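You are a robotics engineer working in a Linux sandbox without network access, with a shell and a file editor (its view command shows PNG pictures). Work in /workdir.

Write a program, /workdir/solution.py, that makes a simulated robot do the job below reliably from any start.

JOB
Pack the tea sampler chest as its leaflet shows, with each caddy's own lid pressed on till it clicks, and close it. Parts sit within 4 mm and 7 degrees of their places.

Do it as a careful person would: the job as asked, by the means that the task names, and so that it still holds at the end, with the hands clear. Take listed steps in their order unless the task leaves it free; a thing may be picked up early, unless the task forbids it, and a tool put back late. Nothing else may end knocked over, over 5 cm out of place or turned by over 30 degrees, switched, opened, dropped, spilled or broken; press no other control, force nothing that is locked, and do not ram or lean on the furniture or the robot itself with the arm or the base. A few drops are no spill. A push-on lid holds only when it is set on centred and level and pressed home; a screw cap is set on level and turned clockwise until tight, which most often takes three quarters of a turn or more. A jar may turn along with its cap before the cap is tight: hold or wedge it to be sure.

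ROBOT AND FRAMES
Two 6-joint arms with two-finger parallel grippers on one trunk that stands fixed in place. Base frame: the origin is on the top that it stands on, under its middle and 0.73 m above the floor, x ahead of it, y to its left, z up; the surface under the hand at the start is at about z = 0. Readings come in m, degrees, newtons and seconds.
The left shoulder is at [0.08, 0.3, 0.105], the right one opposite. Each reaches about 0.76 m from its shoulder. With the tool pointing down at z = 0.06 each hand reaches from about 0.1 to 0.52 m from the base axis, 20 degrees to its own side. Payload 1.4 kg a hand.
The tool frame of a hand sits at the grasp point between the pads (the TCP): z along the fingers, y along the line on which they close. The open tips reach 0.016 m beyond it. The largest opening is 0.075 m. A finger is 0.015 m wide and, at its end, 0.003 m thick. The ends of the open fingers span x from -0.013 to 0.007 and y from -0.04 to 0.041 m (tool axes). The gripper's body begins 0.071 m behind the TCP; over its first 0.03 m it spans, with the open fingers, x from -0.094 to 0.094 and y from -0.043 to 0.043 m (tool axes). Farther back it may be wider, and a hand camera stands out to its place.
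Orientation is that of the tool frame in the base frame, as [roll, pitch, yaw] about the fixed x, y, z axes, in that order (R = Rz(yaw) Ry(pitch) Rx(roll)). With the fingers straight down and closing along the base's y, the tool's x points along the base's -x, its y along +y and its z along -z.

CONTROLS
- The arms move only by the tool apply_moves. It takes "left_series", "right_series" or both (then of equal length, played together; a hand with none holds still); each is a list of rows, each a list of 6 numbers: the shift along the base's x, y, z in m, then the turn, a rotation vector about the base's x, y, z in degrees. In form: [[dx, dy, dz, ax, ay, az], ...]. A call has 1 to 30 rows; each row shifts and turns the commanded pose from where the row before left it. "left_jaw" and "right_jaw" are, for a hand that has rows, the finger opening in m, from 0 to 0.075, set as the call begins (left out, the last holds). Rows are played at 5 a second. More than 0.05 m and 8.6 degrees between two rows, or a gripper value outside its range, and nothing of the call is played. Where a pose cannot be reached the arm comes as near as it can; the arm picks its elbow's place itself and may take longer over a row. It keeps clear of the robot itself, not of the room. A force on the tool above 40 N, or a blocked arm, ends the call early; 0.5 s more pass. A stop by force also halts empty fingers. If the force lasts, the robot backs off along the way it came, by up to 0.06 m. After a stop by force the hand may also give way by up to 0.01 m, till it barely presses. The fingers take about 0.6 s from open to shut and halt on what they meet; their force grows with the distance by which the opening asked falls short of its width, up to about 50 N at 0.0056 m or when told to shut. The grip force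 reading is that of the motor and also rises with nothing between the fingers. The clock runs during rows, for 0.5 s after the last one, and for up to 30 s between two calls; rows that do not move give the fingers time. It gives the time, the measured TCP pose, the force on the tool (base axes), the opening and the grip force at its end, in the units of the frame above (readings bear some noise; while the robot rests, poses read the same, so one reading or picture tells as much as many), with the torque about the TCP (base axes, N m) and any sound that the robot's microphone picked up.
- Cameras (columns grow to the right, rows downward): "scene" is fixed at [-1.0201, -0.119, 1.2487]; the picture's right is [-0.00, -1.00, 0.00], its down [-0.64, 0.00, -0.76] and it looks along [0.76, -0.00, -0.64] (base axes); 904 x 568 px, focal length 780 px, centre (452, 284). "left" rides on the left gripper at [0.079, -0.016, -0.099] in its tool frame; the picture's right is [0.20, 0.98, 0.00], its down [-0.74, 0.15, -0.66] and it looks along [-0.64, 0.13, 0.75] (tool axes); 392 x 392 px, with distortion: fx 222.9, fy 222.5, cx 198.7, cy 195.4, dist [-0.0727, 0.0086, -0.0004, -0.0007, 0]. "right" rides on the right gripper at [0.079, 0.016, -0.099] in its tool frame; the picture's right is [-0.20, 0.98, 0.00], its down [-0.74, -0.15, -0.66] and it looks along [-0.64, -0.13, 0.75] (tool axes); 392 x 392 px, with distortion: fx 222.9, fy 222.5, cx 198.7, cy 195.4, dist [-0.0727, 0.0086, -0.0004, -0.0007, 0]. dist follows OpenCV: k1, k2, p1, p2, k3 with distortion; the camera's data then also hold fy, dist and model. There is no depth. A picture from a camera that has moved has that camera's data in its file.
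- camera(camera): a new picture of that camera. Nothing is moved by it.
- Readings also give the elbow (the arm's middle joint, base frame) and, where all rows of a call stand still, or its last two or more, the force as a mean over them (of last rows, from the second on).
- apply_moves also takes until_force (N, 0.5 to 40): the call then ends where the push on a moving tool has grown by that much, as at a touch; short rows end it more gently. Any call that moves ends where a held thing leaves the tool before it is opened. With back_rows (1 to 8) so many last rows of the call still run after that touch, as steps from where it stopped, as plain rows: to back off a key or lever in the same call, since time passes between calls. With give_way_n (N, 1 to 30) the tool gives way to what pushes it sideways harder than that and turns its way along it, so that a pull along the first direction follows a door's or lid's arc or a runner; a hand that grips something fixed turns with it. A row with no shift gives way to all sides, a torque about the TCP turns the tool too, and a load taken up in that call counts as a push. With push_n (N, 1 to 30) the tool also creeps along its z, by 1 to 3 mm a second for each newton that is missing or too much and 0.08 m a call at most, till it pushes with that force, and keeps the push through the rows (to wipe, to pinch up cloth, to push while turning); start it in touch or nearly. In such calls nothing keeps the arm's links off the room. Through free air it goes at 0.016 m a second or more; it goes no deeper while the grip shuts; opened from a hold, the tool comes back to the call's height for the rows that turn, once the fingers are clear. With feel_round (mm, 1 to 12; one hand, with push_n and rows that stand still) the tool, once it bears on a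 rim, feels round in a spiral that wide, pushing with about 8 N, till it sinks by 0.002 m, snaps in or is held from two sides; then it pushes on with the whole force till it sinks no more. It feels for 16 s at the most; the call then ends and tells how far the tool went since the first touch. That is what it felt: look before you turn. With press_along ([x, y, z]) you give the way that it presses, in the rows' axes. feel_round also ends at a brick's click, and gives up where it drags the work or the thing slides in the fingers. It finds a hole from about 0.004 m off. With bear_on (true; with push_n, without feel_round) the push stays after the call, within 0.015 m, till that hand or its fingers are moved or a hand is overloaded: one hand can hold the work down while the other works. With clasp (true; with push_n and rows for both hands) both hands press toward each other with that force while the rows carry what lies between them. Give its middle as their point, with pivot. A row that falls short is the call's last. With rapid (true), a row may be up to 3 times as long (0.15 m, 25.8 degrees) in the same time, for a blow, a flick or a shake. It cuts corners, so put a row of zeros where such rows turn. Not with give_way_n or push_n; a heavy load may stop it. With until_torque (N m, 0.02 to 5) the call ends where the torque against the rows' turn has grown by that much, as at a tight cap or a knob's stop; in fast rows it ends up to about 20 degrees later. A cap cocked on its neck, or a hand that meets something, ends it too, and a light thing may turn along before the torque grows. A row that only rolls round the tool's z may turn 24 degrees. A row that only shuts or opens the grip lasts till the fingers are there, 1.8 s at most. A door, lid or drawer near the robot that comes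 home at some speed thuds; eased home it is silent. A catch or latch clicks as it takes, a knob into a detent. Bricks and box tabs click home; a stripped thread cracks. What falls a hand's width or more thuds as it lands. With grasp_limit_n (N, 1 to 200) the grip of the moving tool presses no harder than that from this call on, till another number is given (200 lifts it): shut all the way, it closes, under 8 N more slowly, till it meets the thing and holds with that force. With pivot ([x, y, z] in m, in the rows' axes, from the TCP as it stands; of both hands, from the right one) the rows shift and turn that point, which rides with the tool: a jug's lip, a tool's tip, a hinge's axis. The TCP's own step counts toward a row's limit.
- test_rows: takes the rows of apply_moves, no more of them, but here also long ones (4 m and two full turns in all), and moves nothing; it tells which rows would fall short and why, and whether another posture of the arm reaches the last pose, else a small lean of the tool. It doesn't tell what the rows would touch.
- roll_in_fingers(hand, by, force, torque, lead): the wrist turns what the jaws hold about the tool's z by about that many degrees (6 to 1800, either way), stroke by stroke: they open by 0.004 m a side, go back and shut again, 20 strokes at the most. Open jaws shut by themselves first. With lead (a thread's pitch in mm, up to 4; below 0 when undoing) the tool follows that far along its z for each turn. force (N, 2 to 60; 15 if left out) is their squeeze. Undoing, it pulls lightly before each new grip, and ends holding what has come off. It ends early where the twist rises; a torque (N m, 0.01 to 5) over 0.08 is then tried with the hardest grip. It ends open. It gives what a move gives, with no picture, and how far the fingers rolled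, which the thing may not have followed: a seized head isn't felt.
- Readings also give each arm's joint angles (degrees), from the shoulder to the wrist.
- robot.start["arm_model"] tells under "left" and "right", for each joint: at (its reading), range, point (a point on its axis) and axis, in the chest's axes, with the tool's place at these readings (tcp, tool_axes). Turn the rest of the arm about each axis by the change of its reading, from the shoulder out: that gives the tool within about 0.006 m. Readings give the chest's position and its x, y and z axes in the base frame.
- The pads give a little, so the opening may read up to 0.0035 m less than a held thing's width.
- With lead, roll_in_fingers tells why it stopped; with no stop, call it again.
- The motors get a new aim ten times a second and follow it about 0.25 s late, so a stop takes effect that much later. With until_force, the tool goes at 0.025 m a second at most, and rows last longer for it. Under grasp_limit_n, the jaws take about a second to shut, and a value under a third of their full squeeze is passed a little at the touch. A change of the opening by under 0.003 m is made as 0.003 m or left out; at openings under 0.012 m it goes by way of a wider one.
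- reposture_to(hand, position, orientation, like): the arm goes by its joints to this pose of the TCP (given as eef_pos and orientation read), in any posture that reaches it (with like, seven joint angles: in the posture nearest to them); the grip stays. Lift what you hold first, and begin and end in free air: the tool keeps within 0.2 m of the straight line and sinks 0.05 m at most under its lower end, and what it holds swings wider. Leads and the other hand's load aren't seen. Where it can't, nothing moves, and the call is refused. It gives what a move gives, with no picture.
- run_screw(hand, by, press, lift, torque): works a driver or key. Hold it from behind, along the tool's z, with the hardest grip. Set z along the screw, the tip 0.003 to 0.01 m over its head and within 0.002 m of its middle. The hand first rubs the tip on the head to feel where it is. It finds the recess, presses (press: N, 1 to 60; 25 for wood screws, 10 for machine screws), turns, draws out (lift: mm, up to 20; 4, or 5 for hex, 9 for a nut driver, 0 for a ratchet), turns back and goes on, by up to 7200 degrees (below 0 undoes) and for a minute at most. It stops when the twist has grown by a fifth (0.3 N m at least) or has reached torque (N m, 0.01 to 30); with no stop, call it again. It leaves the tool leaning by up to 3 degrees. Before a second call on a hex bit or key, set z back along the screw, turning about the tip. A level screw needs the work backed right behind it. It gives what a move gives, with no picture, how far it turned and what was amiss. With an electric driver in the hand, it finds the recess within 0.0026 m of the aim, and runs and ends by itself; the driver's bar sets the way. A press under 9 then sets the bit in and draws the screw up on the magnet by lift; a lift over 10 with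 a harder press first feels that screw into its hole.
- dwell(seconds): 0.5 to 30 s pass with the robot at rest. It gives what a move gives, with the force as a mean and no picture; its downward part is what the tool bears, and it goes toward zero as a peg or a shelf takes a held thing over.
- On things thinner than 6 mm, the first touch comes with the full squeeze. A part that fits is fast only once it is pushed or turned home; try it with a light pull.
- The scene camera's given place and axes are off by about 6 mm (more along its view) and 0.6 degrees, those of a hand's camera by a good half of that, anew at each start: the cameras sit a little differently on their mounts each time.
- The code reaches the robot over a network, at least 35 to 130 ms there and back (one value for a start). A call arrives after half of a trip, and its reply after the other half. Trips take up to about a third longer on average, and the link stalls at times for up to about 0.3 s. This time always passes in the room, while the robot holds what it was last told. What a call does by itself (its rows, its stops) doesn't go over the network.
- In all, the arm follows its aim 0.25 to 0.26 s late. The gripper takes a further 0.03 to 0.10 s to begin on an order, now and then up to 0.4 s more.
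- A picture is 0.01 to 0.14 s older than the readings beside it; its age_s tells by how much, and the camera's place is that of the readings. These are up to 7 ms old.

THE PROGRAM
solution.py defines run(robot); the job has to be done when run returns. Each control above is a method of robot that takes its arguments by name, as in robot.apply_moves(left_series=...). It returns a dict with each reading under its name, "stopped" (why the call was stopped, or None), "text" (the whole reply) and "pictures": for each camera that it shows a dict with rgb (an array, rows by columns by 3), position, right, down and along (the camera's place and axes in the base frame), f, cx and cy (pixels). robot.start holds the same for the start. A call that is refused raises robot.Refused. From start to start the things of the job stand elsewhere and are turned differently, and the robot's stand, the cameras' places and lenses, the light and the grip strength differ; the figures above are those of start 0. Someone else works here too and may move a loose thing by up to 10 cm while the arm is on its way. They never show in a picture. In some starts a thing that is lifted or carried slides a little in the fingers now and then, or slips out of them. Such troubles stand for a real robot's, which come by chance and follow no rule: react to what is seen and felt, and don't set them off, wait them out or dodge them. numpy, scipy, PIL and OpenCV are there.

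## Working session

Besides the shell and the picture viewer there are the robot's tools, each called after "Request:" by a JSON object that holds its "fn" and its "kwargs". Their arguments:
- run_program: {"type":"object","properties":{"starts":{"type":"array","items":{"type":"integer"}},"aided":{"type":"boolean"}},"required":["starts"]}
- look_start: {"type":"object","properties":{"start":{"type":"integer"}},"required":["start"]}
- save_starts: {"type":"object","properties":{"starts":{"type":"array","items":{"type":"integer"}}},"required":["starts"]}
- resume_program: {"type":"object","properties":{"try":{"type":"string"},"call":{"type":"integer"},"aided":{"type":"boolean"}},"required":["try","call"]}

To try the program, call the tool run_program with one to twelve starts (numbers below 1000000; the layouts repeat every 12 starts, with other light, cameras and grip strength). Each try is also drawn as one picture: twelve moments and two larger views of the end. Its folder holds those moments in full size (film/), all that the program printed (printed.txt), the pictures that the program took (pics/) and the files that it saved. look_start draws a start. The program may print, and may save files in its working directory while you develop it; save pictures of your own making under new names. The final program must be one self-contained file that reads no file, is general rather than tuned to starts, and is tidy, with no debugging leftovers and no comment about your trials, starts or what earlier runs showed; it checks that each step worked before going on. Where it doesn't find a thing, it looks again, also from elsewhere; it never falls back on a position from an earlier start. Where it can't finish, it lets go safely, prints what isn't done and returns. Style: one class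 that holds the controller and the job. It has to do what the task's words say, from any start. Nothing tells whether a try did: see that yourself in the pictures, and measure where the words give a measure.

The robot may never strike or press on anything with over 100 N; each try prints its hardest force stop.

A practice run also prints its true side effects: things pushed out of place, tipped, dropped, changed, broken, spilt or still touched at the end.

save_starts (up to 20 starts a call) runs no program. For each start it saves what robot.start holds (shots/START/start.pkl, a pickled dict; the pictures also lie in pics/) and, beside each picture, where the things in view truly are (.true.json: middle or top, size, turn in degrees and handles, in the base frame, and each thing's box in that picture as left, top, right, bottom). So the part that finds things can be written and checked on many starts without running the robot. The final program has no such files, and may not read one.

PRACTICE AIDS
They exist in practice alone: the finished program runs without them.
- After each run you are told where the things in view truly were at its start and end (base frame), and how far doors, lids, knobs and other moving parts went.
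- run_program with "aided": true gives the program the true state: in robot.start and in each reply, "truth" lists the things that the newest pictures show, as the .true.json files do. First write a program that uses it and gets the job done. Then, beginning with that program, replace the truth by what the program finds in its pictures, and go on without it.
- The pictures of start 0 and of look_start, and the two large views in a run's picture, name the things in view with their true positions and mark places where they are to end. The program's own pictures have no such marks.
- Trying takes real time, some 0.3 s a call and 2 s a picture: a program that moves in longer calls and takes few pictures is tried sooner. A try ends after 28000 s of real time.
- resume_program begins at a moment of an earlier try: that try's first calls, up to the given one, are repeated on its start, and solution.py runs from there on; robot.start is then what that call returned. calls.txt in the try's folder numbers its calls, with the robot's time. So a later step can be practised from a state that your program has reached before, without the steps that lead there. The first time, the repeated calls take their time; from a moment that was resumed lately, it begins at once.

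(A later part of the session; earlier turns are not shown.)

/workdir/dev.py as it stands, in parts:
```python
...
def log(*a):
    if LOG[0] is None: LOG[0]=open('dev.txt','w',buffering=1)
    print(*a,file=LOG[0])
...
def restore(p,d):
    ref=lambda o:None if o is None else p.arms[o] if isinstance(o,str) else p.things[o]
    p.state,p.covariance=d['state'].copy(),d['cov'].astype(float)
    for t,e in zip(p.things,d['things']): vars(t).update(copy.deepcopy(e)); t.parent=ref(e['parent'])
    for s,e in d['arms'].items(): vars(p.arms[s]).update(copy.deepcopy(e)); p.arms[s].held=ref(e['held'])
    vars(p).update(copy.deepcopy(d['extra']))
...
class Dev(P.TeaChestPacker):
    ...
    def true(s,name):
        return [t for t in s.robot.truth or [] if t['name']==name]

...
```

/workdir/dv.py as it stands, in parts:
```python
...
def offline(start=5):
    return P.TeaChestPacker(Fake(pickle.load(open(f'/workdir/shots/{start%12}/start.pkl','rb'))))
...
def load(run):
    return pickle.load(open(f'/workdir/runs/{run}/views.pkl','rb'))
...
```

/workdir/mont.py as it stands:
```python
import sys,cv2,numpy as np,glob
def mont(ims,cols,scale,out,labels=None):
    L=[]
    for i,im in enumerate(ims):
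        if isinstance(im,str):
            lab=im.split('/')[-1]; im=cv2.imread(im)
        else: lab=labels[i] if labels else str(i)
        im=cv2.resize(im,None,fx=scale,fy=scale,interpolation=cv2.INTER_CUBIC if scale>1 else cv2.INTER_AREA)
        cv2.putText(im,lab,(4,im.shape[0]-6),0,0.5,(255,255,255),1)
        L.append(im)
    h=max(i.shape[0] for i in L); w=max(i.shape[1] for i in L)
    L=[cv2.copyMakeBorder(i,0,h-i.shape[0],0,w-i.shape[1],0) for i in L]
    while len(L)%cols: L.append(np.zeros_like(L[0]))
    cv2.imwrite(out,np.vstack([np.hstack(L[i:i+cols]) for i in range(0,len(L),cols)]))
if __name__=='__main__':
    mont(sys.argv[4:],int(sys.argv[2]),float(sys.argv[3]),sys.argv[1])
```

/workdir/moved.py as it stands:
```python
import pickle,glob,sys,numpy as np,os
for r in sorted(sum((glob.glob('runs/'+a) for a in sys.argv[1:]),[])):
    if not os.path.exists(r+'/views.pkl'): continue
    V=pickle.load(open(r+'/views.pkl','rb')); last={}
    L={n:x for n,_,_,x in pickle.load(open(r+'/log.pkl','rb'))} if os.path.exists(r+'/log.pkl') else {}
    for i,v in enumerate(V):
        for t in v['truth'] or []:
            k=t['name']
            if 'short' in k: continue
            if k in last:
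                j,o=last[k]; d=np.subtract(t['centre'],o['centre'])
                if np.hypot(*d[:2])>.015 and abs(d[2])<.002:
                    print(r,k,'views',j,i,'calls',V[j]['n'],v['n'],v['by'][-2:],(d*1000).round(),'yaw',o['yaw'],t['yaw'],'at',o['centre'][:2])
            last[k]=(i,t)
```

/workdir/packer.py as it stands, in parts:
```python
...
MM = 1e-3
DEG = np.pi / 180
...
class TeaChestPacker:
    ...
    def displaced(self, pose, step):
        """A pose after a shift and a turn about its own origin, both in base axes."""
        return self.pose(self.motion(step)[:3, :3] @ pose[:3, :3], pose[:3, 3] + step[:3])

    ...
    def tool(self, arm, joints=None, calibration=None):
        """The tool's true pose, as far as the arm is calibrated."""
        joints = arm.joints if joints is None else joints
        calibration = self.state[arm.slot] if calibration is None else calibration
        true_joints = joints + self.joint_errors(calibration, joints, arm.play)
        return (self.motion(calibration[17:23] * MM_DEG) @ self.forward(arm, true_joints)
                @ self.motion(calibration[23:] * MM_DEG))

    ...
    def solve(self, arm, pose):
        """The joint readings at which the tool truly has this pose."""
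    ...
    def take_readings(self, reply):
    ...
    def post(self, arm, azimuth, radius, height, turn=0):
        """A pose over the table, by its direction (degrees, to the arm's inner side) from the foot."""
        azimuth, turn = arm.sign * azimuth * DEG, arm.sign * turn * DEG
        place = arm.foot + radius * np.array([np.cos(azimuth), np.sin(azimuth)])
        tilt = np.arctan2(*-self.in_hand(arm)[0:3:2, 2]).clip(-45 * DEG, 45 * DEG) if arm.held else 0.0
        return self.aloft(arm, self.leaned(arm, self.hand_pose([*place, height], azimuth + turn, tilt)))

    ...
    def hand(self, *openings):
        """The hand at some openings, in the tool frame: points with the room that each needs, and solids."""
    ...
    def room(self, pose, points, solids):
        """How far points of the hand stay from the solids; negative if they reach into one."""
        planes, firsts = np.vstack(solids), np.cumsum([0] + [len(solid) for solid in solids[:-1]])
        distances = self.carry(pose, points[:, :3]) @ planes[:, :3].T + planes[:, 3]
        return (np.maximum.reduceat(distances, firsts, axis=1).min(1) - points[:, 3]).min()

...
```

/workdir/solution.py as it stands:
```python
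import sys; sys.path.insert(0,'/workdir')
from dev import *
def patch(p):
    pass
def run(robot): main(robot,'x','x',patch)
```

```bash
cd /workdir; python moved.py '030*' | cut -c6-200 | sed 's/small //'; awk '/== done 8/{f=1} f' runs/030_start58/dev.txt | cut -c1-150 | head -90
```

```text
030_start57 black caddy views 44 45 calls 146 148 ['take', 'take'] [-75.   0.   0.] yaw -75.0 -76.0 at [0.357, -0.019]
030_start58 sampler chest views 64 65 calls 217 220 ['take', 'take'] [-18.  -8.   0.] yaw -37.0 -47.0 at [0.331, -0.207]
030_start58 long divider views 64 65 calls 217 220 ['take', 'take'] [-18.  -7.   0.] yaw 143.0 133.0 at [0.331, -0.207]
030_start58 yellow caddy views 64 65 calls 217 220 ['take', 'take'] [-15. -10.   0.] yaw -37.0 -47.0 at [0.347, -0.187]
030_start58 green caddy views 64 65 calls 217 220 ['take', 'take'] [-33. -35.   0.] yaw 170.0 101.0 at [0.267, 0.075]
030_start58 blue caddy views 64 65 calls 217 220 ['take', 'take'] [-16.   2.   0.] yaw -37.0 -47.0 at [0.274, -0.196]
030_start58 purple caddy views 64 65 calls 217 220 ['take', 'take'] [-22.  -5.   0.] yaw -127.0 -137.0 at [0.317, -0.228]
030_start58 black caddy views 64 65 calls 217 220 ['take', 'take'] [-27. -10.   0.] yaw -127.0 -137.0 at [0.357, -0.26]
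030_start58 glazed chest lid views 64 65 calls 217 220 ['take', 'take'] [-45. -75.   0.] yaw -46.0 -16.0 at [0.574, -0.344]
030_start58 red caddy views 67 68 calls 224 226 ['look_from', 'look_from'] [-11. -11.   0.] yaw -48.0 -43.0 at [0.297, -0.16]
030_start58 blue caddy views 67 68 calls 224 226 ['look_from', 'look_from'] [ -8. -14.   0.] yaw -47.0 -43.0 at [0.258, -0.194]
030_start58 sampler chest views 68 69 calls 226 229 ['look_from', 'look_from'] [-20. -19.   0.] yaw -43.0 -43.0 at [0.306, -0.225]
030_start58 long divider views 68 69 calls 226 229 ['look_from', 'look_from'] [-20. -19.   0.] yaw 137.0 137.0 at [0.306, -0.225]
030_start58 red caddy views 68 69 calls 226 229 ['look_from', 'look_from'] [-19. -19.   0.] yaw -43.0 -44.0 at [0.286, -0.171]
030_start58 yellow caddy views 68 69 calls 226 229 ['look_from', 'look_from'] [-20. -19.   0.] yaw -42.0 -43.0 at [0.324, -0.206]
030_start58 green caddy views 68 69 calls 226 229 ['look_from', 'look_from'] [-13.  26.   0.] yaw 66.0 159.0 at [0.225, 0.047]
030_start58 blue caddy views 68 69 calls 226 229 ['look_from', 'look_from'] [-19. -19.   0.] yaw -43.0 -43.0 at [0.25, -0.208]
030_start58 purple caddy views 68 69 calls 226 229 ['look_from', 'look_from'] [-20. -19.   0.] yaw -132.0 -133.0 at [0.29, -0.244]
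030_start58 black caddy views 68 69 calls 226 229 ['look_from', 'look_from'] [-21. -19.   0.] yaw -132.0 -133.0 at [0.328, -0.279]
030_start58 green caddy lid views 68 69 calls 226 229 ['look_from', 'look_from'] [-14. -13.   0.] yaw -73.0 -66.0 at [0.305, -0.345]
030_start61 purple caddy lid views 85 86 calls 334 337 ['take', 'grip'] [-81.  27.   0.] yaw -52.0 -65.0 at [0.402, -0.464]
030_start66 glazed chest lid views 94 95 calls 355 366 ['look_from', 'look_from'] [-148. -135.    0.] yaw -50.0 -47.0 at [0.623, -0.298]
030_start72 blue caddy lid views 84 85 calls 306 315 ['take', 'take'] [-18. -56.   0.] yaw -34.0 -29.0 at [0.495, -0.269]
== done 8 call 200 t 391 real 821 {'camera': 92, 'apply_moves': 592}
  take right green caddy w44 o66 score 27 lean 0
   v60 track green caddy True n140 s0.95 e649 [-0.  -0.4  0.5  0.  -0.   0.2]
   v61 track green caddy True n133 s0.82 e705 [-0.3 -0.3  0.2  0.  -0.   0.2]
   #206 jaw 0 -> 43.1 32.3
== took green caddy call 207 t 403 real 835 {'camera': 94, 'apply_moves': 604}
  !! #208 t406.8 stopped in row 9 (right hand): the held thing left the tool; the comma {}
  LOST at [301.4 -25.9  86.9]
== lost green caddy call 209 t 408 real 840 {'camera': 94, 'apply_moves': 607, 'dwell': 1}
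   #211 jaw 70 -> 70.4 0.0
  locate green caddy
   v62 track green caddy True n124 s0.86 e369 [ 0.6 -1.  -0.2 -0.7  0.1 -0. ]
   v63 track green caddy True n67 s0.83 e151 [ 0.2  0.  -0.2  0.1  0.  -0. ]
   v64 track green caddy True n75 s0.74 e140 [ 0.3  0.2  0.1  0.3  0.  -0.1]
   v62 rummage green caddy True 34s [253.7  73.3  22. ] tilt 90
   TRUE [267.  75.  22.] tilt 90
  relay green caddy
  turn_over green caddy
  take left green caddy w44 o66 score 21 lean 0
   v65 track green caddy False n32 s0.24 e-427 [ 0. -0.  0.  0.  0.  0.]
  locate green caddy
   v66 rummage green caddy False 26s [253.7  73.3  22. ] tilt 90
   TRUE [225.  47.  22.] tilt 90
   v69 rummage green caddy False 1s [253.7  73.3  22. ] tilt 90
   TRUE [212.  73.  22.] tilt 90
   v72 rummage green caddy False 35s [253.7  73.3  22. ] tilt 90
   TRUE [212.  73.  22.] tilt 90
FAILED green caddy
FAILED 
```

View /workdir/runs/030_start58/film.png

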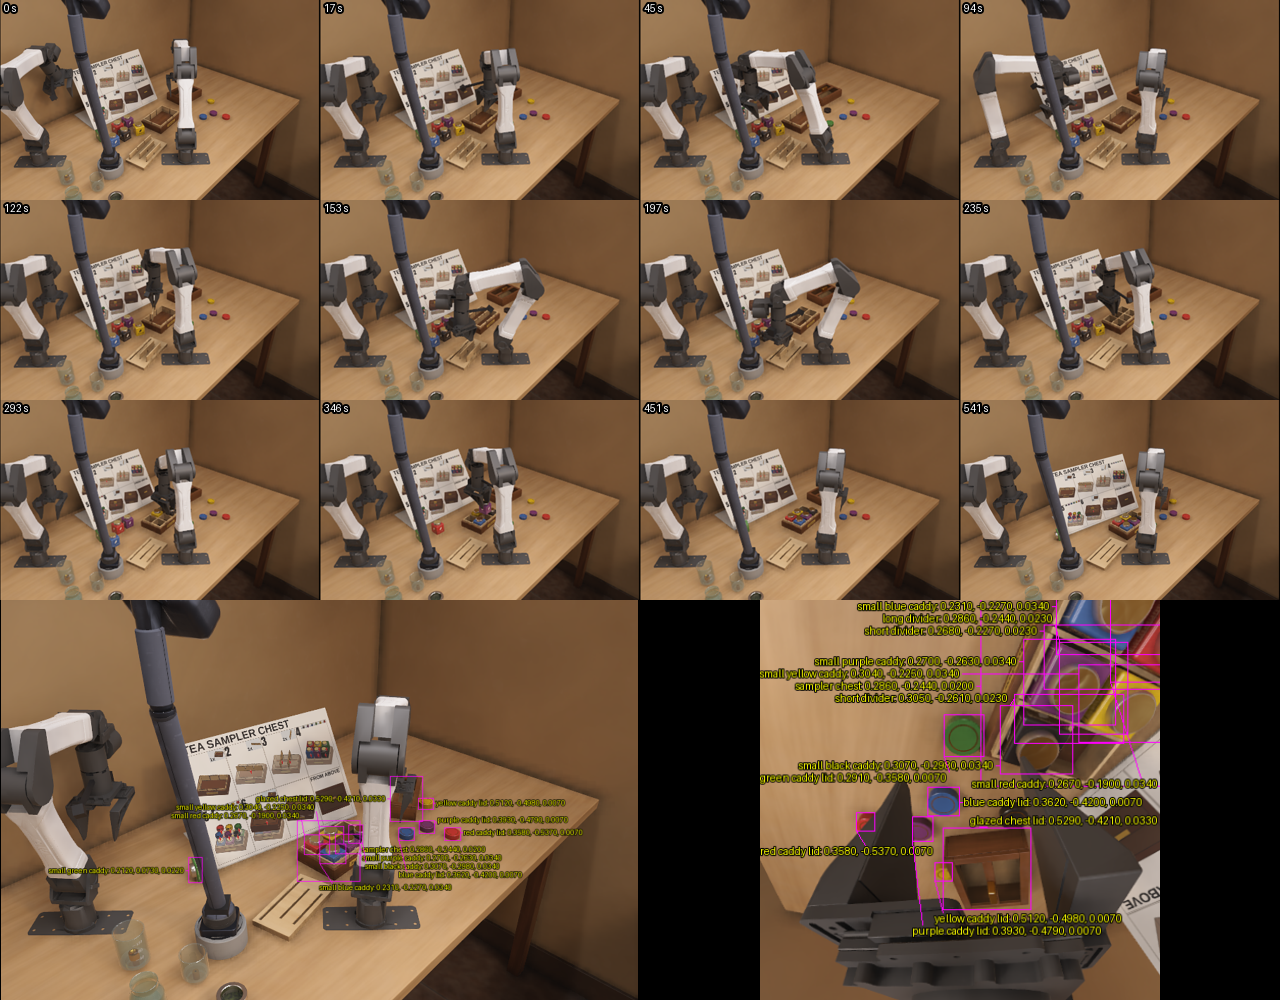

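```bash
cd /workdir && cat > t53.py <<'E'
from dv import *
import dev
run='030_start58'
V=load(run); L=pickle.load(open(f'runs/{run}/log.pkl','rb'))
v=V[64]; p=offline(0); dev.restore(p,v['snap']); print(len(p.fixtures))
sol=[p.fixtures[4]]; print(p.fixtures[4].round(3))
for n,name,k,r in L:
    if 218<=n<=229 and name=='apply_moves':
        side='left' if 'left_series' in k else 'right'; arm=p.arms[side]; T=p.tool(arm); out=[]
        for row in k[side+'_series']:
            T=p.displaced(T,np.array(row)*[1,1,1,DEG,DEG,DEG]); out.append(round(p.room(T,p.hand(.066).points,sol)/MM))
        p.take_readings(r); print(n,side,out,r['stopped'],(arm.joints/DEG).round(),p.tool(arm)[:3,3].round(3),r[side+'_ft_force'])
print([(t['name'],t['centre'],t['yaw']) for v in V for t in v['truth'] if 'leaf' in t['name']][:3])
mont([V[i]['pic']['rgb'][:,:,::-1].copy() for i in (16,62,65)],3,1,'v/a.png',['16','62','65'])
E
python t53.py
```

```text
9
[[-0.7  0.7 -0.   0.1]
 [-0.6 -0.6  0.4  0.2]
 [-0.3 -0.3 -0.9  0.1]
 [ 0.3  0.3  0.9 -0.4]
 [ 0.6  0.6 -0.4 -0.5]
 [ 0.7 -0.7  0.  -0.5]]
218 right [113, 113, 114, 120, 129, 143, 161, 182, 203, 224, 244, 262, 277, 288] None [-13.  -6. 110.  72.  -2.  -1.] [ 0.3 -0.4  0.1] [3.1, 0.0, 1.5]
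219 left [35, 17, 6, -10, -13, -11, 12, 32, 45, 44, 43, 43, 43, 42, 38, 34, 31] None [-52.  15.  90.  71.   8. -17.] [0.3 0.1 0.1] [-0.3, 0.6, 19.3]
221 left [27, 28, 38, 49, 59] None [-51.  19.  79.  81.   1.  -3.] [0.2 0.1 0.1] [-1.3, 2.2, -2.2]
223 left [45, 33, 20, 7, -4, -11] None [-41.  11.  88.  78.   1. -28.] [0.3 0.1 0.1] [1.0, -2.8, 0.9]
225 left [9, 19, 32, 47, 62, 78, 93, 103, 111, 116] None [-62.  11.  90.  79.   1.  23.] [0.2 0.1 0.1] [1.4, -1.1, -0.5]
227 left [104, 108, 105, 104, 103, 104, 89, 68, 44, 20, 3, -6, 9, 14, 26, 44, 57] None [ -7. -18. 120.  77.   2.  -0.] [0.2 0.3 0.1] [1.2, -1.0, 1.2]
228 right [274, 259, 241, 218, 194, 169, 145, 126, 113] None [11. 28. 65. 83. -1. -1.] [ 0.4 -0.2  0.1] [-3.6, -2.4, -1.2]
[('leaflet', [0.444, -0.125, 0.133], -49.0)]
```

View /workdir/v/a.png

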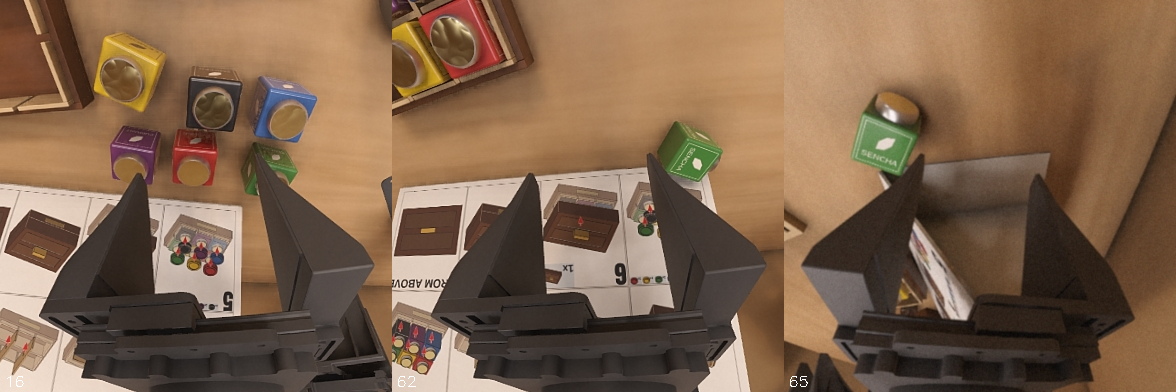

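```bash
cd /workdir && cat > t60.py <<'E'
from dv import *
import dev,glob,sys,json
TL={}
for f in glob.glob('shots/*/pics/*.true.json'):
    j=json.load(open(f))
    for t in (j if isinstance(j,list) else j.get('things',[])):
        if t.get('name')=='leaflet': TL[int(f.split('/')[1])%12]=t
for run in sorted(sum((glob.glob('runs/'+a) for a in sys.argv[1:]),[])):
    L=pickle.load(open(run+'/log.pkl','rb')); M=pickle.load(open(run+'/marks.pkl','rb')); p=offline(0); dev.restore(p,M['surveyed'][1])
    best={}
    for n,name,k,r in L:
        if name!='apply_moves': continue
        side='left' if 'left_series' in k else 'right'; arm=p.arms[side]; T=p.tool(arm)
        for row in k[side+'_series'] if n>4 else []:
            T=p.displaced(T,np.array(row)*[1,1,1,DEG,DEG,DEG])
            for nm,sol in (('leaf',p.fixtures[4:5]),('wall',p.fixtures[5:6]),('pole',p.fixtures[:2])):
                x=(round(p.room(T,p.hand(.066).points,sol)/MM),n); best[side[0]+nm]=min(best.get(side[0]+nm,x),x)
        p.take_readings(r)
    w=p.fixtures[5]; lay=int(run.split('start')[1])%12
    # leaflet frame from planes
    f=p.fixtures[4]; side=[q for q in f if abs(q[2])<1e-3]; front=[q for q in f if .3<q[2]<.6][0]; s=max(side,key=lambda q:q[1]); 
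    t=TL.get(lay); e=''
    if t: c=np.r_[t.get('centre',t.get('middle')),1]; e='true centre: front %.0f left %.0f yaw %.0f'%(front@c/MM,s@c/MM,np.arctan2(-s[1],-s[0])/DEG-t['yaw'])
    print(run[5:],lay,{k:v for k,v in best.items() if v[0]<45},e)
E
python t60.py '028*' '030*'
```

```text
028_start50 2 {'lleaf': (13, 5), 'lwall': (-66, 5), 'rleaf': (23, 236), 'rpole': (3, 201)} 
028_start51 3 {'lleaf': (-16, 213), 'lwall': (-65, 5), 'lpole': (38, 265), 'rleaf': (19, 165), 'rpole': (11, 146)} 
028_start52 4 {'lleaf': (-1, 216), 'lwall': (-29, 5), 'rleaf': (38, 162), 'rpole': (17, 144)} 
028_start53 5 {'lleaf': (15, 466), 'lwall': (-94, 5), 'lpole': (42, 43), 'rleaf': (18, 427), 'rpole': (17, 304)} 
028_start54 6 {'lleaf': (30, 5), 'lwall': (6, 5), 'rpole': (18, 197)} 
028_start55 7 {'lleaf': (12, 180), 'lwall': (-12, 5), 'lpole': (44, 43), 'rpole': (7, 150)} 
028_start56 8 {'lleaf': (7, 205), 'lwall': (-87, 5), 'rleaf': (29, 220), 'rpole': (3, 56)} 
028_start60 0 {'lleaf': (7, 240), 'lwall': (13, 5), 'rleaf': (37, 186), 'rpole': (1, 148)} 
030_start57 9 {'lleaf': (19, 214), 'lwall': (-13, 5), 'rleaf': (22, 192), 'rpole': (-4, 126)} 
030_start58 10 {'lleaf': (-14, 219), 'lwall': (-60, 5), 'rleaf': (42, 204), 'rpole': (-17, 50)} 
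030_start59 11 {'lleaf': (2, 220), 'lwall': (-52, 5), 'rpole': (-12, 50)} 
030_start61 1 {'lleaf': (17, 212), 'lwall': (-96, 5), 'rleaf': (11, 192), 'rpole': (-6, 50)} 
030_start64 4 {'lleaf': (13, 264), 'lwall': (-29, 5), 'rleaf': (37, 205), 'rpole': (18, 187)} 
030_start66 6 {'lleaf': (30, 5), 'lwall': (6, 5), 'rleaf': (44, 357), 'rpole': (18, 150)} 
030_start68 8 {'lleaf': (6, 242), 'lwall': (-88, 5), 'lpole': (37, 275), 'rleaf': (28, 281), 'rpole': (4, 110)} 
030_start72 0 {'lleaf': (6, 225), 'lwall': (13, 5), 'rleaf': (36, 212), 'rpole': (2, 137)} 
```

```bash
cd /workdir && python - <<'E'
import json,glob
for f in glob.glob('shots/10/pics/*.true.json'):
    j=json.load(open(f)); j=j if isinstance(j,list) else j.get('things',j)
    print(f,[t['name'] for t in j][:30])
E
cat > t61.py <<'E'
from dv import *
import dev,glob,sys
for run in sorted(glob.glob('runs/030*')+glob.glob('runs/028*')):
    M=pickle.load(open(run+'/marks.pkl','rb')); p=offline(0); dev.restore(p,M['surveyed'][1]); a=p.left; pts=p.hand(.07).points
    f=p.fixtures[4]; side=[q for q in f if abs(q[2])<1e-3]; front=[q for q in f if .3<q[2]<.6][0]; s=max(side,key=lambda q:q[1])
    c=np.linalg.solve(np.array([s[:2],front[:2]]),[-s[3],-front[3]])
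    V=load(run[5:]); T=[t for v in V for t in v['truth'] if 'leaf' in t['name']][:1]
    e=''
    if T: t=T[0]; x=np.r_[t['centre'],1]; e='true centre: front %.0f left %.0f yaw %.0f'%(front@x/MM,s@x/MM,np.arctan2(-s[1],-s[0])/DEG-t['yaw'])
    print(run[5:],int(run.split('start')[1])%12,'corner',(c/MM).round(),'yaw',round(np.arctan2(-s[1],-s[0])/DEG),[(round(p.room(p.post(a,az,r,.125),pts,p.fixtures[4:5])/MM),round(p.room(p.post(a,az,r,.125),pts,p.fixtures[5:6])/MM)) for az,r in ((5,.14),(20,.14),(30,.14),(30,.18),(50,.18),(50,.28))],e)
E
python t61.py
```

```text
shots/10/pics/000_scene.true.json ['sampler chest', 'long divider', 'short divider', 'short divider', 'small red caddy', 'small yellow caddy', 'small green caddy', 'small blue caddy', 'small purple caddy', 'small black caddy', 'glazed chest lid', 'red caddy lid', 'yellow caddy lid', 'green caddy lid', 'blue caddy lid', 'purple caddy lid']
shots/10/pics/000_right.true.json ['sampler chest', 'long divider', 'short divider', 'short divider', 'small red caddy', 'small yellow caddy', 'small green caddy', 'small blue caddy', 'small purple caddy', 'small black caddy', 'glazed chest lid', 'red caddy lid', 'yellow caddy lid', 'green caddy lid', 'blue caddy lid', 'purple caddy lid']
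shots/10/pics/000_left.true.json ['sampler chest', 'long divider', 'short divider', 'short divider', 'small red caddy', 'small yellow caddy', 'small green caddy', 'small blue caddy', 'small purple caddy', 'small black caddy', 'glazed chest lid', 'red caddy lid', 'yellow caddy lid', 'green caddy lid', 'blue caddy lid', 'purple caddy lid']
028_start50 2 corner [300.  99.] yaw -44 [(94, -33), (70, 7), (75, 38), (39, 28), (61, 103), (55, 114)] 
028_start51 3 corner [255. 119.] yaw -44 [(48, -50), (28, -10), (32, 21), (5, 12), (37, 87), (40, 97)] 
028_start52 4 corner [331. 130.] yaw -46 [(97, 16), (79, 55), (84, 86), (54, 75), (91, 151), (94, 158)] 
028_start53 5 corner [320.  34.] yaw -44 [(154, -66), (128, -26), (119, 5), (81, -4), (89, 71), (32, 81)] 
028_start54 6 corner [351. 145.] yaw -48 [(101, 48), (94, 85), (96, 116), (66, 103), (116, 179), (118, 183)] 
028_start55 7 corner [331. 140.] yaw -46 [(90, 23), (80, 62), (84, 93), (47, 82), (97, 158), (101, 165)] 
028_start56 8 corner [325.  54.] yaw -42 [(139, -57), (116, -15), (107, 16), (68, 8), (78, 82), (44, 96)] 
028_start60 0 corner [331. 225.] yaw -46 [(69, 82), (79, 121), (89, 152), (79, 141), (147, 217), (154, 224)] 
030_start57 9 corner [346. 120.] yaw -46 [(115, 20), (94, 59), (97, 90), (71, 79), (96, 155), (98, 162)] 
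030_start58 10 corner [256. 120.] yaw -46 [(52, -45), (31, -6), (34, 25), (9, 14), (38, 90), (40, 97)] true centre: front 89 left -307 yaw 3
030_start59 11 corner [320. 114.] yaw -42 [(96, -15), (76, 27), (80, 58), (48, 49), (72, 123), (75, 137)] true centre: front -33 left -222 yaw -0
030_start61 1 corner [325.  39.] yaw -42 [(149, -68), (126, -26), (117, 5), (78, -3), (88, 71), (37, 84)] 
030_start64 4 corner [331. 130.] yaw -46 [(97, 16), (79, 55), (84, 86), (54, 75), (91, 151), (94, 158)] true centre: front -21 left -216 yaw -1
030_start66 6 corner [351. 145.] yaw -48 [(101, 48), (94, 85), (96, 116), (66, 103), (116, 179), (118, 183)] 
030_start68 8 corner [325.  54.] yaw -42 [(139, -57), (116, -15), (107, 16), (68, 8), (78, 82), (44, 96)] 
030_start72 0 corner [331. 225.] yaw -46 [(69, 82), (79, 121), (89, 152), (79, 141), (147, 217), (154, 224)] 
```

```bash
cd /workdir && wc -l packer.py && cat stub.sh && cat dev.py && ls
```

```text
1788 packer.py
#!/bin/bash
# stub.sh run mark 'patch body'
cat > /workdir/solution.py <<F
import sys; sys.path.insert(0,'/workdir')
from dev import *
def patch(p):
    ${3:-pass}
def run(robot): main(robot,'$1','$2',patch)
F
# dev harness: records views, counts calls, checkpoints for resume
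import sys,pickle,time,os,copy,traceback,numpy as np,cv2
sys.path.insert(0,'/workdir')
import packer as P
from packer import *
np.set_printoptions(precision=1,suppress=True,linewidth=170)
LOG=[None]
def log(*a):
    if LOG[0] is None: LOG[0]=open('dev.txt','w',buffering=1)
    print(*a,file=LOG[0])
class Tap:
    def __init__(s,robot): s.r=robot; s.start=robot.start; s.Refused=robot.Refused; s.n=0; s.truth=robot.start.get('truth'); s.log=[]; s.t=0; s.spent={}
    def __getattr__(s,name):
        f=getattr(s.r,name)
        def g(**k):
            s.n+=1; t0=time.time(); r=f(**k); s.spent[name]=s.spent.get(name,0)+time.time()-t0; s.truth=r.get('truth') or s.truth; s.t=r.get('t',s.t)
            if 'pictures' in r and r['pictures']: s.pic=r['pictures']
            s.log.append((s.n,name,k,{a:b for a,b in r.items() if a not in('pictures','truth')}))
            odd={a:b for a,b in r.items() if a not in s.start and a not in('taken','truth','stopped') and 'mean' not in a and 'allow' not in a}
            if r.get('stopped') or odd: log('  !! #%d t%.1f'%(s.n,s.t),str(r.get('stopped'))[:70],str({a:b for a,b in odd.items() if not a.startswith('stopped')})[:200])
            return r
        return g
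def snapshot(p):
    ids={id(t):i for i,t in enumerate(p.things)}
    ref=lambda o:None if o is None else o.side if hasattr(o,'joints') else ids[id(o)]
    return dict(state=p.state.copy(),cov=p.covariance.astype(np.float32) if False else p.covariance.copy(),
      things=[{**{k:copy.deepcopy(v) for k,v in vars(t).items() if k not in('tint','shape','parent','holder','seat','handhold')},'parent':ref(t.parent)} for t in p.things],
      arms={s:{**{k:copy.deepcopy(v) for k,v in vars(a).items() if k!='held'},'held':ref(a.held)} for s,a in p.arms.items()},
      extra={k:copy.deepcopy(v) for k,v in vars(p).items() if k in('fixtures','done','order','table','packed')})
def restore(p,d):
    ref=lambda o:None if o is None else p.arms[o] if isinstance(o,str) else p.things[o]
    p.state,p.covariance=d['state'].copy(),d['cov'].astype(float)
    for t,e in zip(p.things,d['things']): vars(t).update(copy.deepcopy(e)); t.parent=ref(e['parent'])
    for s,e in d['arms'].items(): vars(p.arms[s]).update(copy.deepcopy(e)); p.arms[s].held=ref(e['held'])
    vars(p).update(copy.deepcopy(d['extra']))
def nm(t): return getattr(t,'name','jaws')
class Stop(Exception): pass
class Dev(P.TeaChestPacker):
    def __init__(s,robot):
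        s.views=[]; s.marks={}; s.done=0; super().__init__(Tap(robot)); s.t0=time.time()
    def take_picture(s,arm):
        d=snapshot(s); v=super().take_picture(arm)
        s.views.append(dict(n=s.robot.n,side=arm.side,snap=d,pic=s.robot.pic[arm.side],truth=s.robot.truth,by=[f.name for f in traceback.extract_stack()[-5:-1]])); v.index=len(s.views)-1
        return v
    def fit_pose(s,*a): f=super().fit_pose(*a); s.fits=getattr(s,'fits',[])[-70:]+[f]; return f
    def survey(s):
        if not s.done: super().survey(); s.done=1; s.mark('surveyed')
    only=None; first=None
    def install(s,t,h,*a):
        if t.parent is h: s.packed.append(t.name); return True
        if s.only is not None:
            if not any(t is o for o in s.only): return True
        if t.base is None: t.fallen=True
        ok=super().install(t,h,*a)
        if not ok: log('FAILED',t.name); raise Stop()
        s.done+=1; s.mark(f'done {s.done-1}'); return ok
    def attempt(s,t,h,seat,m):
        if s.right.held is t:
            if m(s.right,h,s.bring(s.right,h,seat)): return True
        if s.first: f,s.first=s.first,None; f(t)
        return super().attempt(t,h,seat,m)
    def rummage(s,vs,t):
        t0=time.time(); ok=super().rummage(vs,t); E=s.frame(t); log(f'   v{vs[0].index} rummage {t.name} {ok} {time.time()-t0:.0f}s',s.carry(E,[0,0,t.shape.size[2]/2])/MM,'tilt',round(np.arccos(E[2,2].clip(-1,1))/DEG)); s.tell(t); return ok
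    def tell(s,t):
        c=[x for x in s.robot.truth or [] if x['name'].replace('small ','').replace('caddy lid','lid').replace('glazed ','')==t.name]
        if c: x=min(c,key=lambda x:norm(x['centre']-s.frame(t)[:3,3])); log('   TRUE',np.array(x['centre'])/MM,'tilt',x['tilt'])
    def hand_over(s,g,grasp,place):
        log('  hand_over from',g.side,'at',place[:3,3]/MM,'width',grasp.width/MM,'apart',round(s.apart(s.present_grasp(g),grasp)/MM,1),s.solve(g,place@s.present_grasp(g).pose)/DEG,s.solve(s.other(g),place@grasp.pose)/DEG)
        ok=super().hand_over(g,grasp,place); s.mark('passed' if ok else 'unpassed'); return ok
    def turn_over(s,t,*a): log('  turn_over',t.name); return super().turn_over(t,*a)
    def put_away(s,arm): log('  put_away',arm.held.name); return super().put_away(arm)
    def take(s,arm,t,g):
        log(f'  take {arm.side} {t.name} w{g.width/MM:.0f} o{g.opening/MM:.0f} score {g.score:.0f} lean',round(np.arccos(-(s.frame(t)@g.turn@g.pose)[2,2].clip(-1,1))/DEG))
        ok=super().take(arm,t,g)
        if ok: s.mark('took '+t.name)
        return ok
    def check_grips(s):
        t=s.right.held or s.left.held; z=t and s.frame(t)[:3,3]/MM
        try: super().check_grips()
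        except LookupError: log('  LOST at',z); s.mark('lost '+t.name); raise
    def track(s,v,t,*a):
        b=s.seen_from(v.arm,t); s.fits=[]; ok=super().track(v,t,*a); f=max(s.fits,key=lambda f:f.evidence-6*f.surprise)
        log(f'   v{v.index} track {nm(t)} {ok} n{f.matched} s{f.share:.2f} e{f.evidence:.0f}',s.vector(inv(b)@s.seen_from(v.arm,t))/MM_DEG); return ok
    def locate(s,t,arm=None):
        log('  locate',t.name); n=len(s.views); s.limit=n+(9 if s.done else 40)
        try: super().locate(t,arm)
        finally: s.limit=1e9
    def look_from(s,*a):
        if len(s.views)>getattr(s,'limit',1e9): raise RuntimeError('locate limit')
        return super().look_from(*a)
    def search(s,vs,t):
        ok=super().search(vs,t); log(f'   v{vs[0].index} search {t.name} {ok}',s.frame(t)[:3,3]/MM if ok else ''); return ok
    def guide(s,arm,h,seat,*w,**k):
        m=super().guide(arm,h,seat,*w,**k); log(f'   #{s.robot.n} to',np.array(w[-1][1:],float),'->',m,'F',arm.force); return m
    def push(s,arm,pose,f):
        super().push(arm,pose,f); log(f'   #{s.robot.n} push {f} ->',s.difference(s.tool(arm),pose)/MM_DEG,'F',arm.force)
    def relay(s,t,*a):
        log('  relay',t.name); t0=time.time(); return super().relay(t,*a)
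    def peek(s,t):
        s.take_picture(s.right); c=s.frame(t)[:2,3]
        x=min([x for x in s.robot.truth if x['name'].split()[-1]==t.name.split()[-1]],key=lambda x:norm(x['centre'][:2]-c)); log('   TRUE',x['centre'],x['yaw'],x['tilt'],x['foot_top_z'])
    def set_jaw(s,arm,o,*a):
        super().set_jaw(arm,o,*a); log(f'   #{s.robot.n} jaw {o/MM:.0f} -> {arm.gap/MM:.1f}',s.reply[arm.side+'_finger_force'])
    def mark(s,name):
        while name in s.marks: name+='+'
        s.marks[name]=(s.robot.n,snapshot(s)); log('== %s call %d t %.0f real %.0f'%(name,s.robot.n,s.robot.t,time.time()-s.t0),{k:round(v) for k,v in s.robot.spent.items()})
    def resume(s,run,name):
        n,d=pickle.load(open(f'/workdir/runs/{run}/marks.pkl','rb'))[name]; restore(s,d); s.robot.n=n
        if s.table is None: s.table=ConvexHull([[.1,.25],[.35,.25],[.55,-.15],[.45,-.45],[.12,-.2]]).equations
        for a in s.arms.values():
            if a.held and a.grasp is None: a.grasp=s.upright_grasps(a.held,0)[0]; a.held.home=s.flat(.3,-.3)
    def save(s):
        pickle.dump(s.views,open('views.pkl','wb')); pickle.dump(s.marks,open('marks.pkl','wb')); pickle.dump(s.robot.log,open('log.pkl','wb'))
    def true(s,name):
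        return [t for t in s.robot.truth or [] if t['name']==name]

def main(robot,run=None,mark=None,patch=None):
    p=Dev(robot)
    try:
        if robot.start['t']>0: p.resume(run,mark)
        if patch: patch(p)
        p.pack(); print('done',p.done-1)
    except (RuntimeError,LookupError,Stop) as e: print('FAILED',e); log('FAILED',e)
    finally: p.save()
def prep(p,*idx,calib=True):
    p.only=[p.things[i] for i in idx]; t=p.only[0]; p.first=p.look_for_fallen; t.fallen=True
    p.set_jaw(p.right,.07); p.move(p.right,p.aloft(p.right,p.tool(p.right)))
    if calib: b=t.base; t.base=None; p.study_caddies(); t.base=b
__pycache__
cal5.pkl
dev.py
dv.py
edge.py
exp1.py
mont.py
moved.py
o1.txt
ov.py
packer.py
packer_v1.py
packer_v2.py
packer_v3.py
packer_v4.py
packer_v5.py
paints.pkl
pics
res.pkl
runs
shots
solution.py
start0
stub.sh
t1.py
t10.py
t11.py
t12.py
t13.py
t14.py
t15.py
t16.py
t17.py
t18.py
t19.py
t2.py
t20.py
t21.py
t22.py
t23.py
t24.py
t3.py
t30.py
t31.py
t32.py
t33.py
t34.py
t35.py
t36.py
t37.py
t38.py
t4.py
t40.py
t41.py
t42.py
t43.py
t43b.py
t44.py
t45.py
t46.py
t47.py
t5.py
t50.py
t51.py
t52.py
t53.py
t54.py
t55.py
t56.py
t57.py
t58.py
t59.py
t6.py
t60.py
t61.py
t7.py
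t8.py
t9.py
v
vis.py
```

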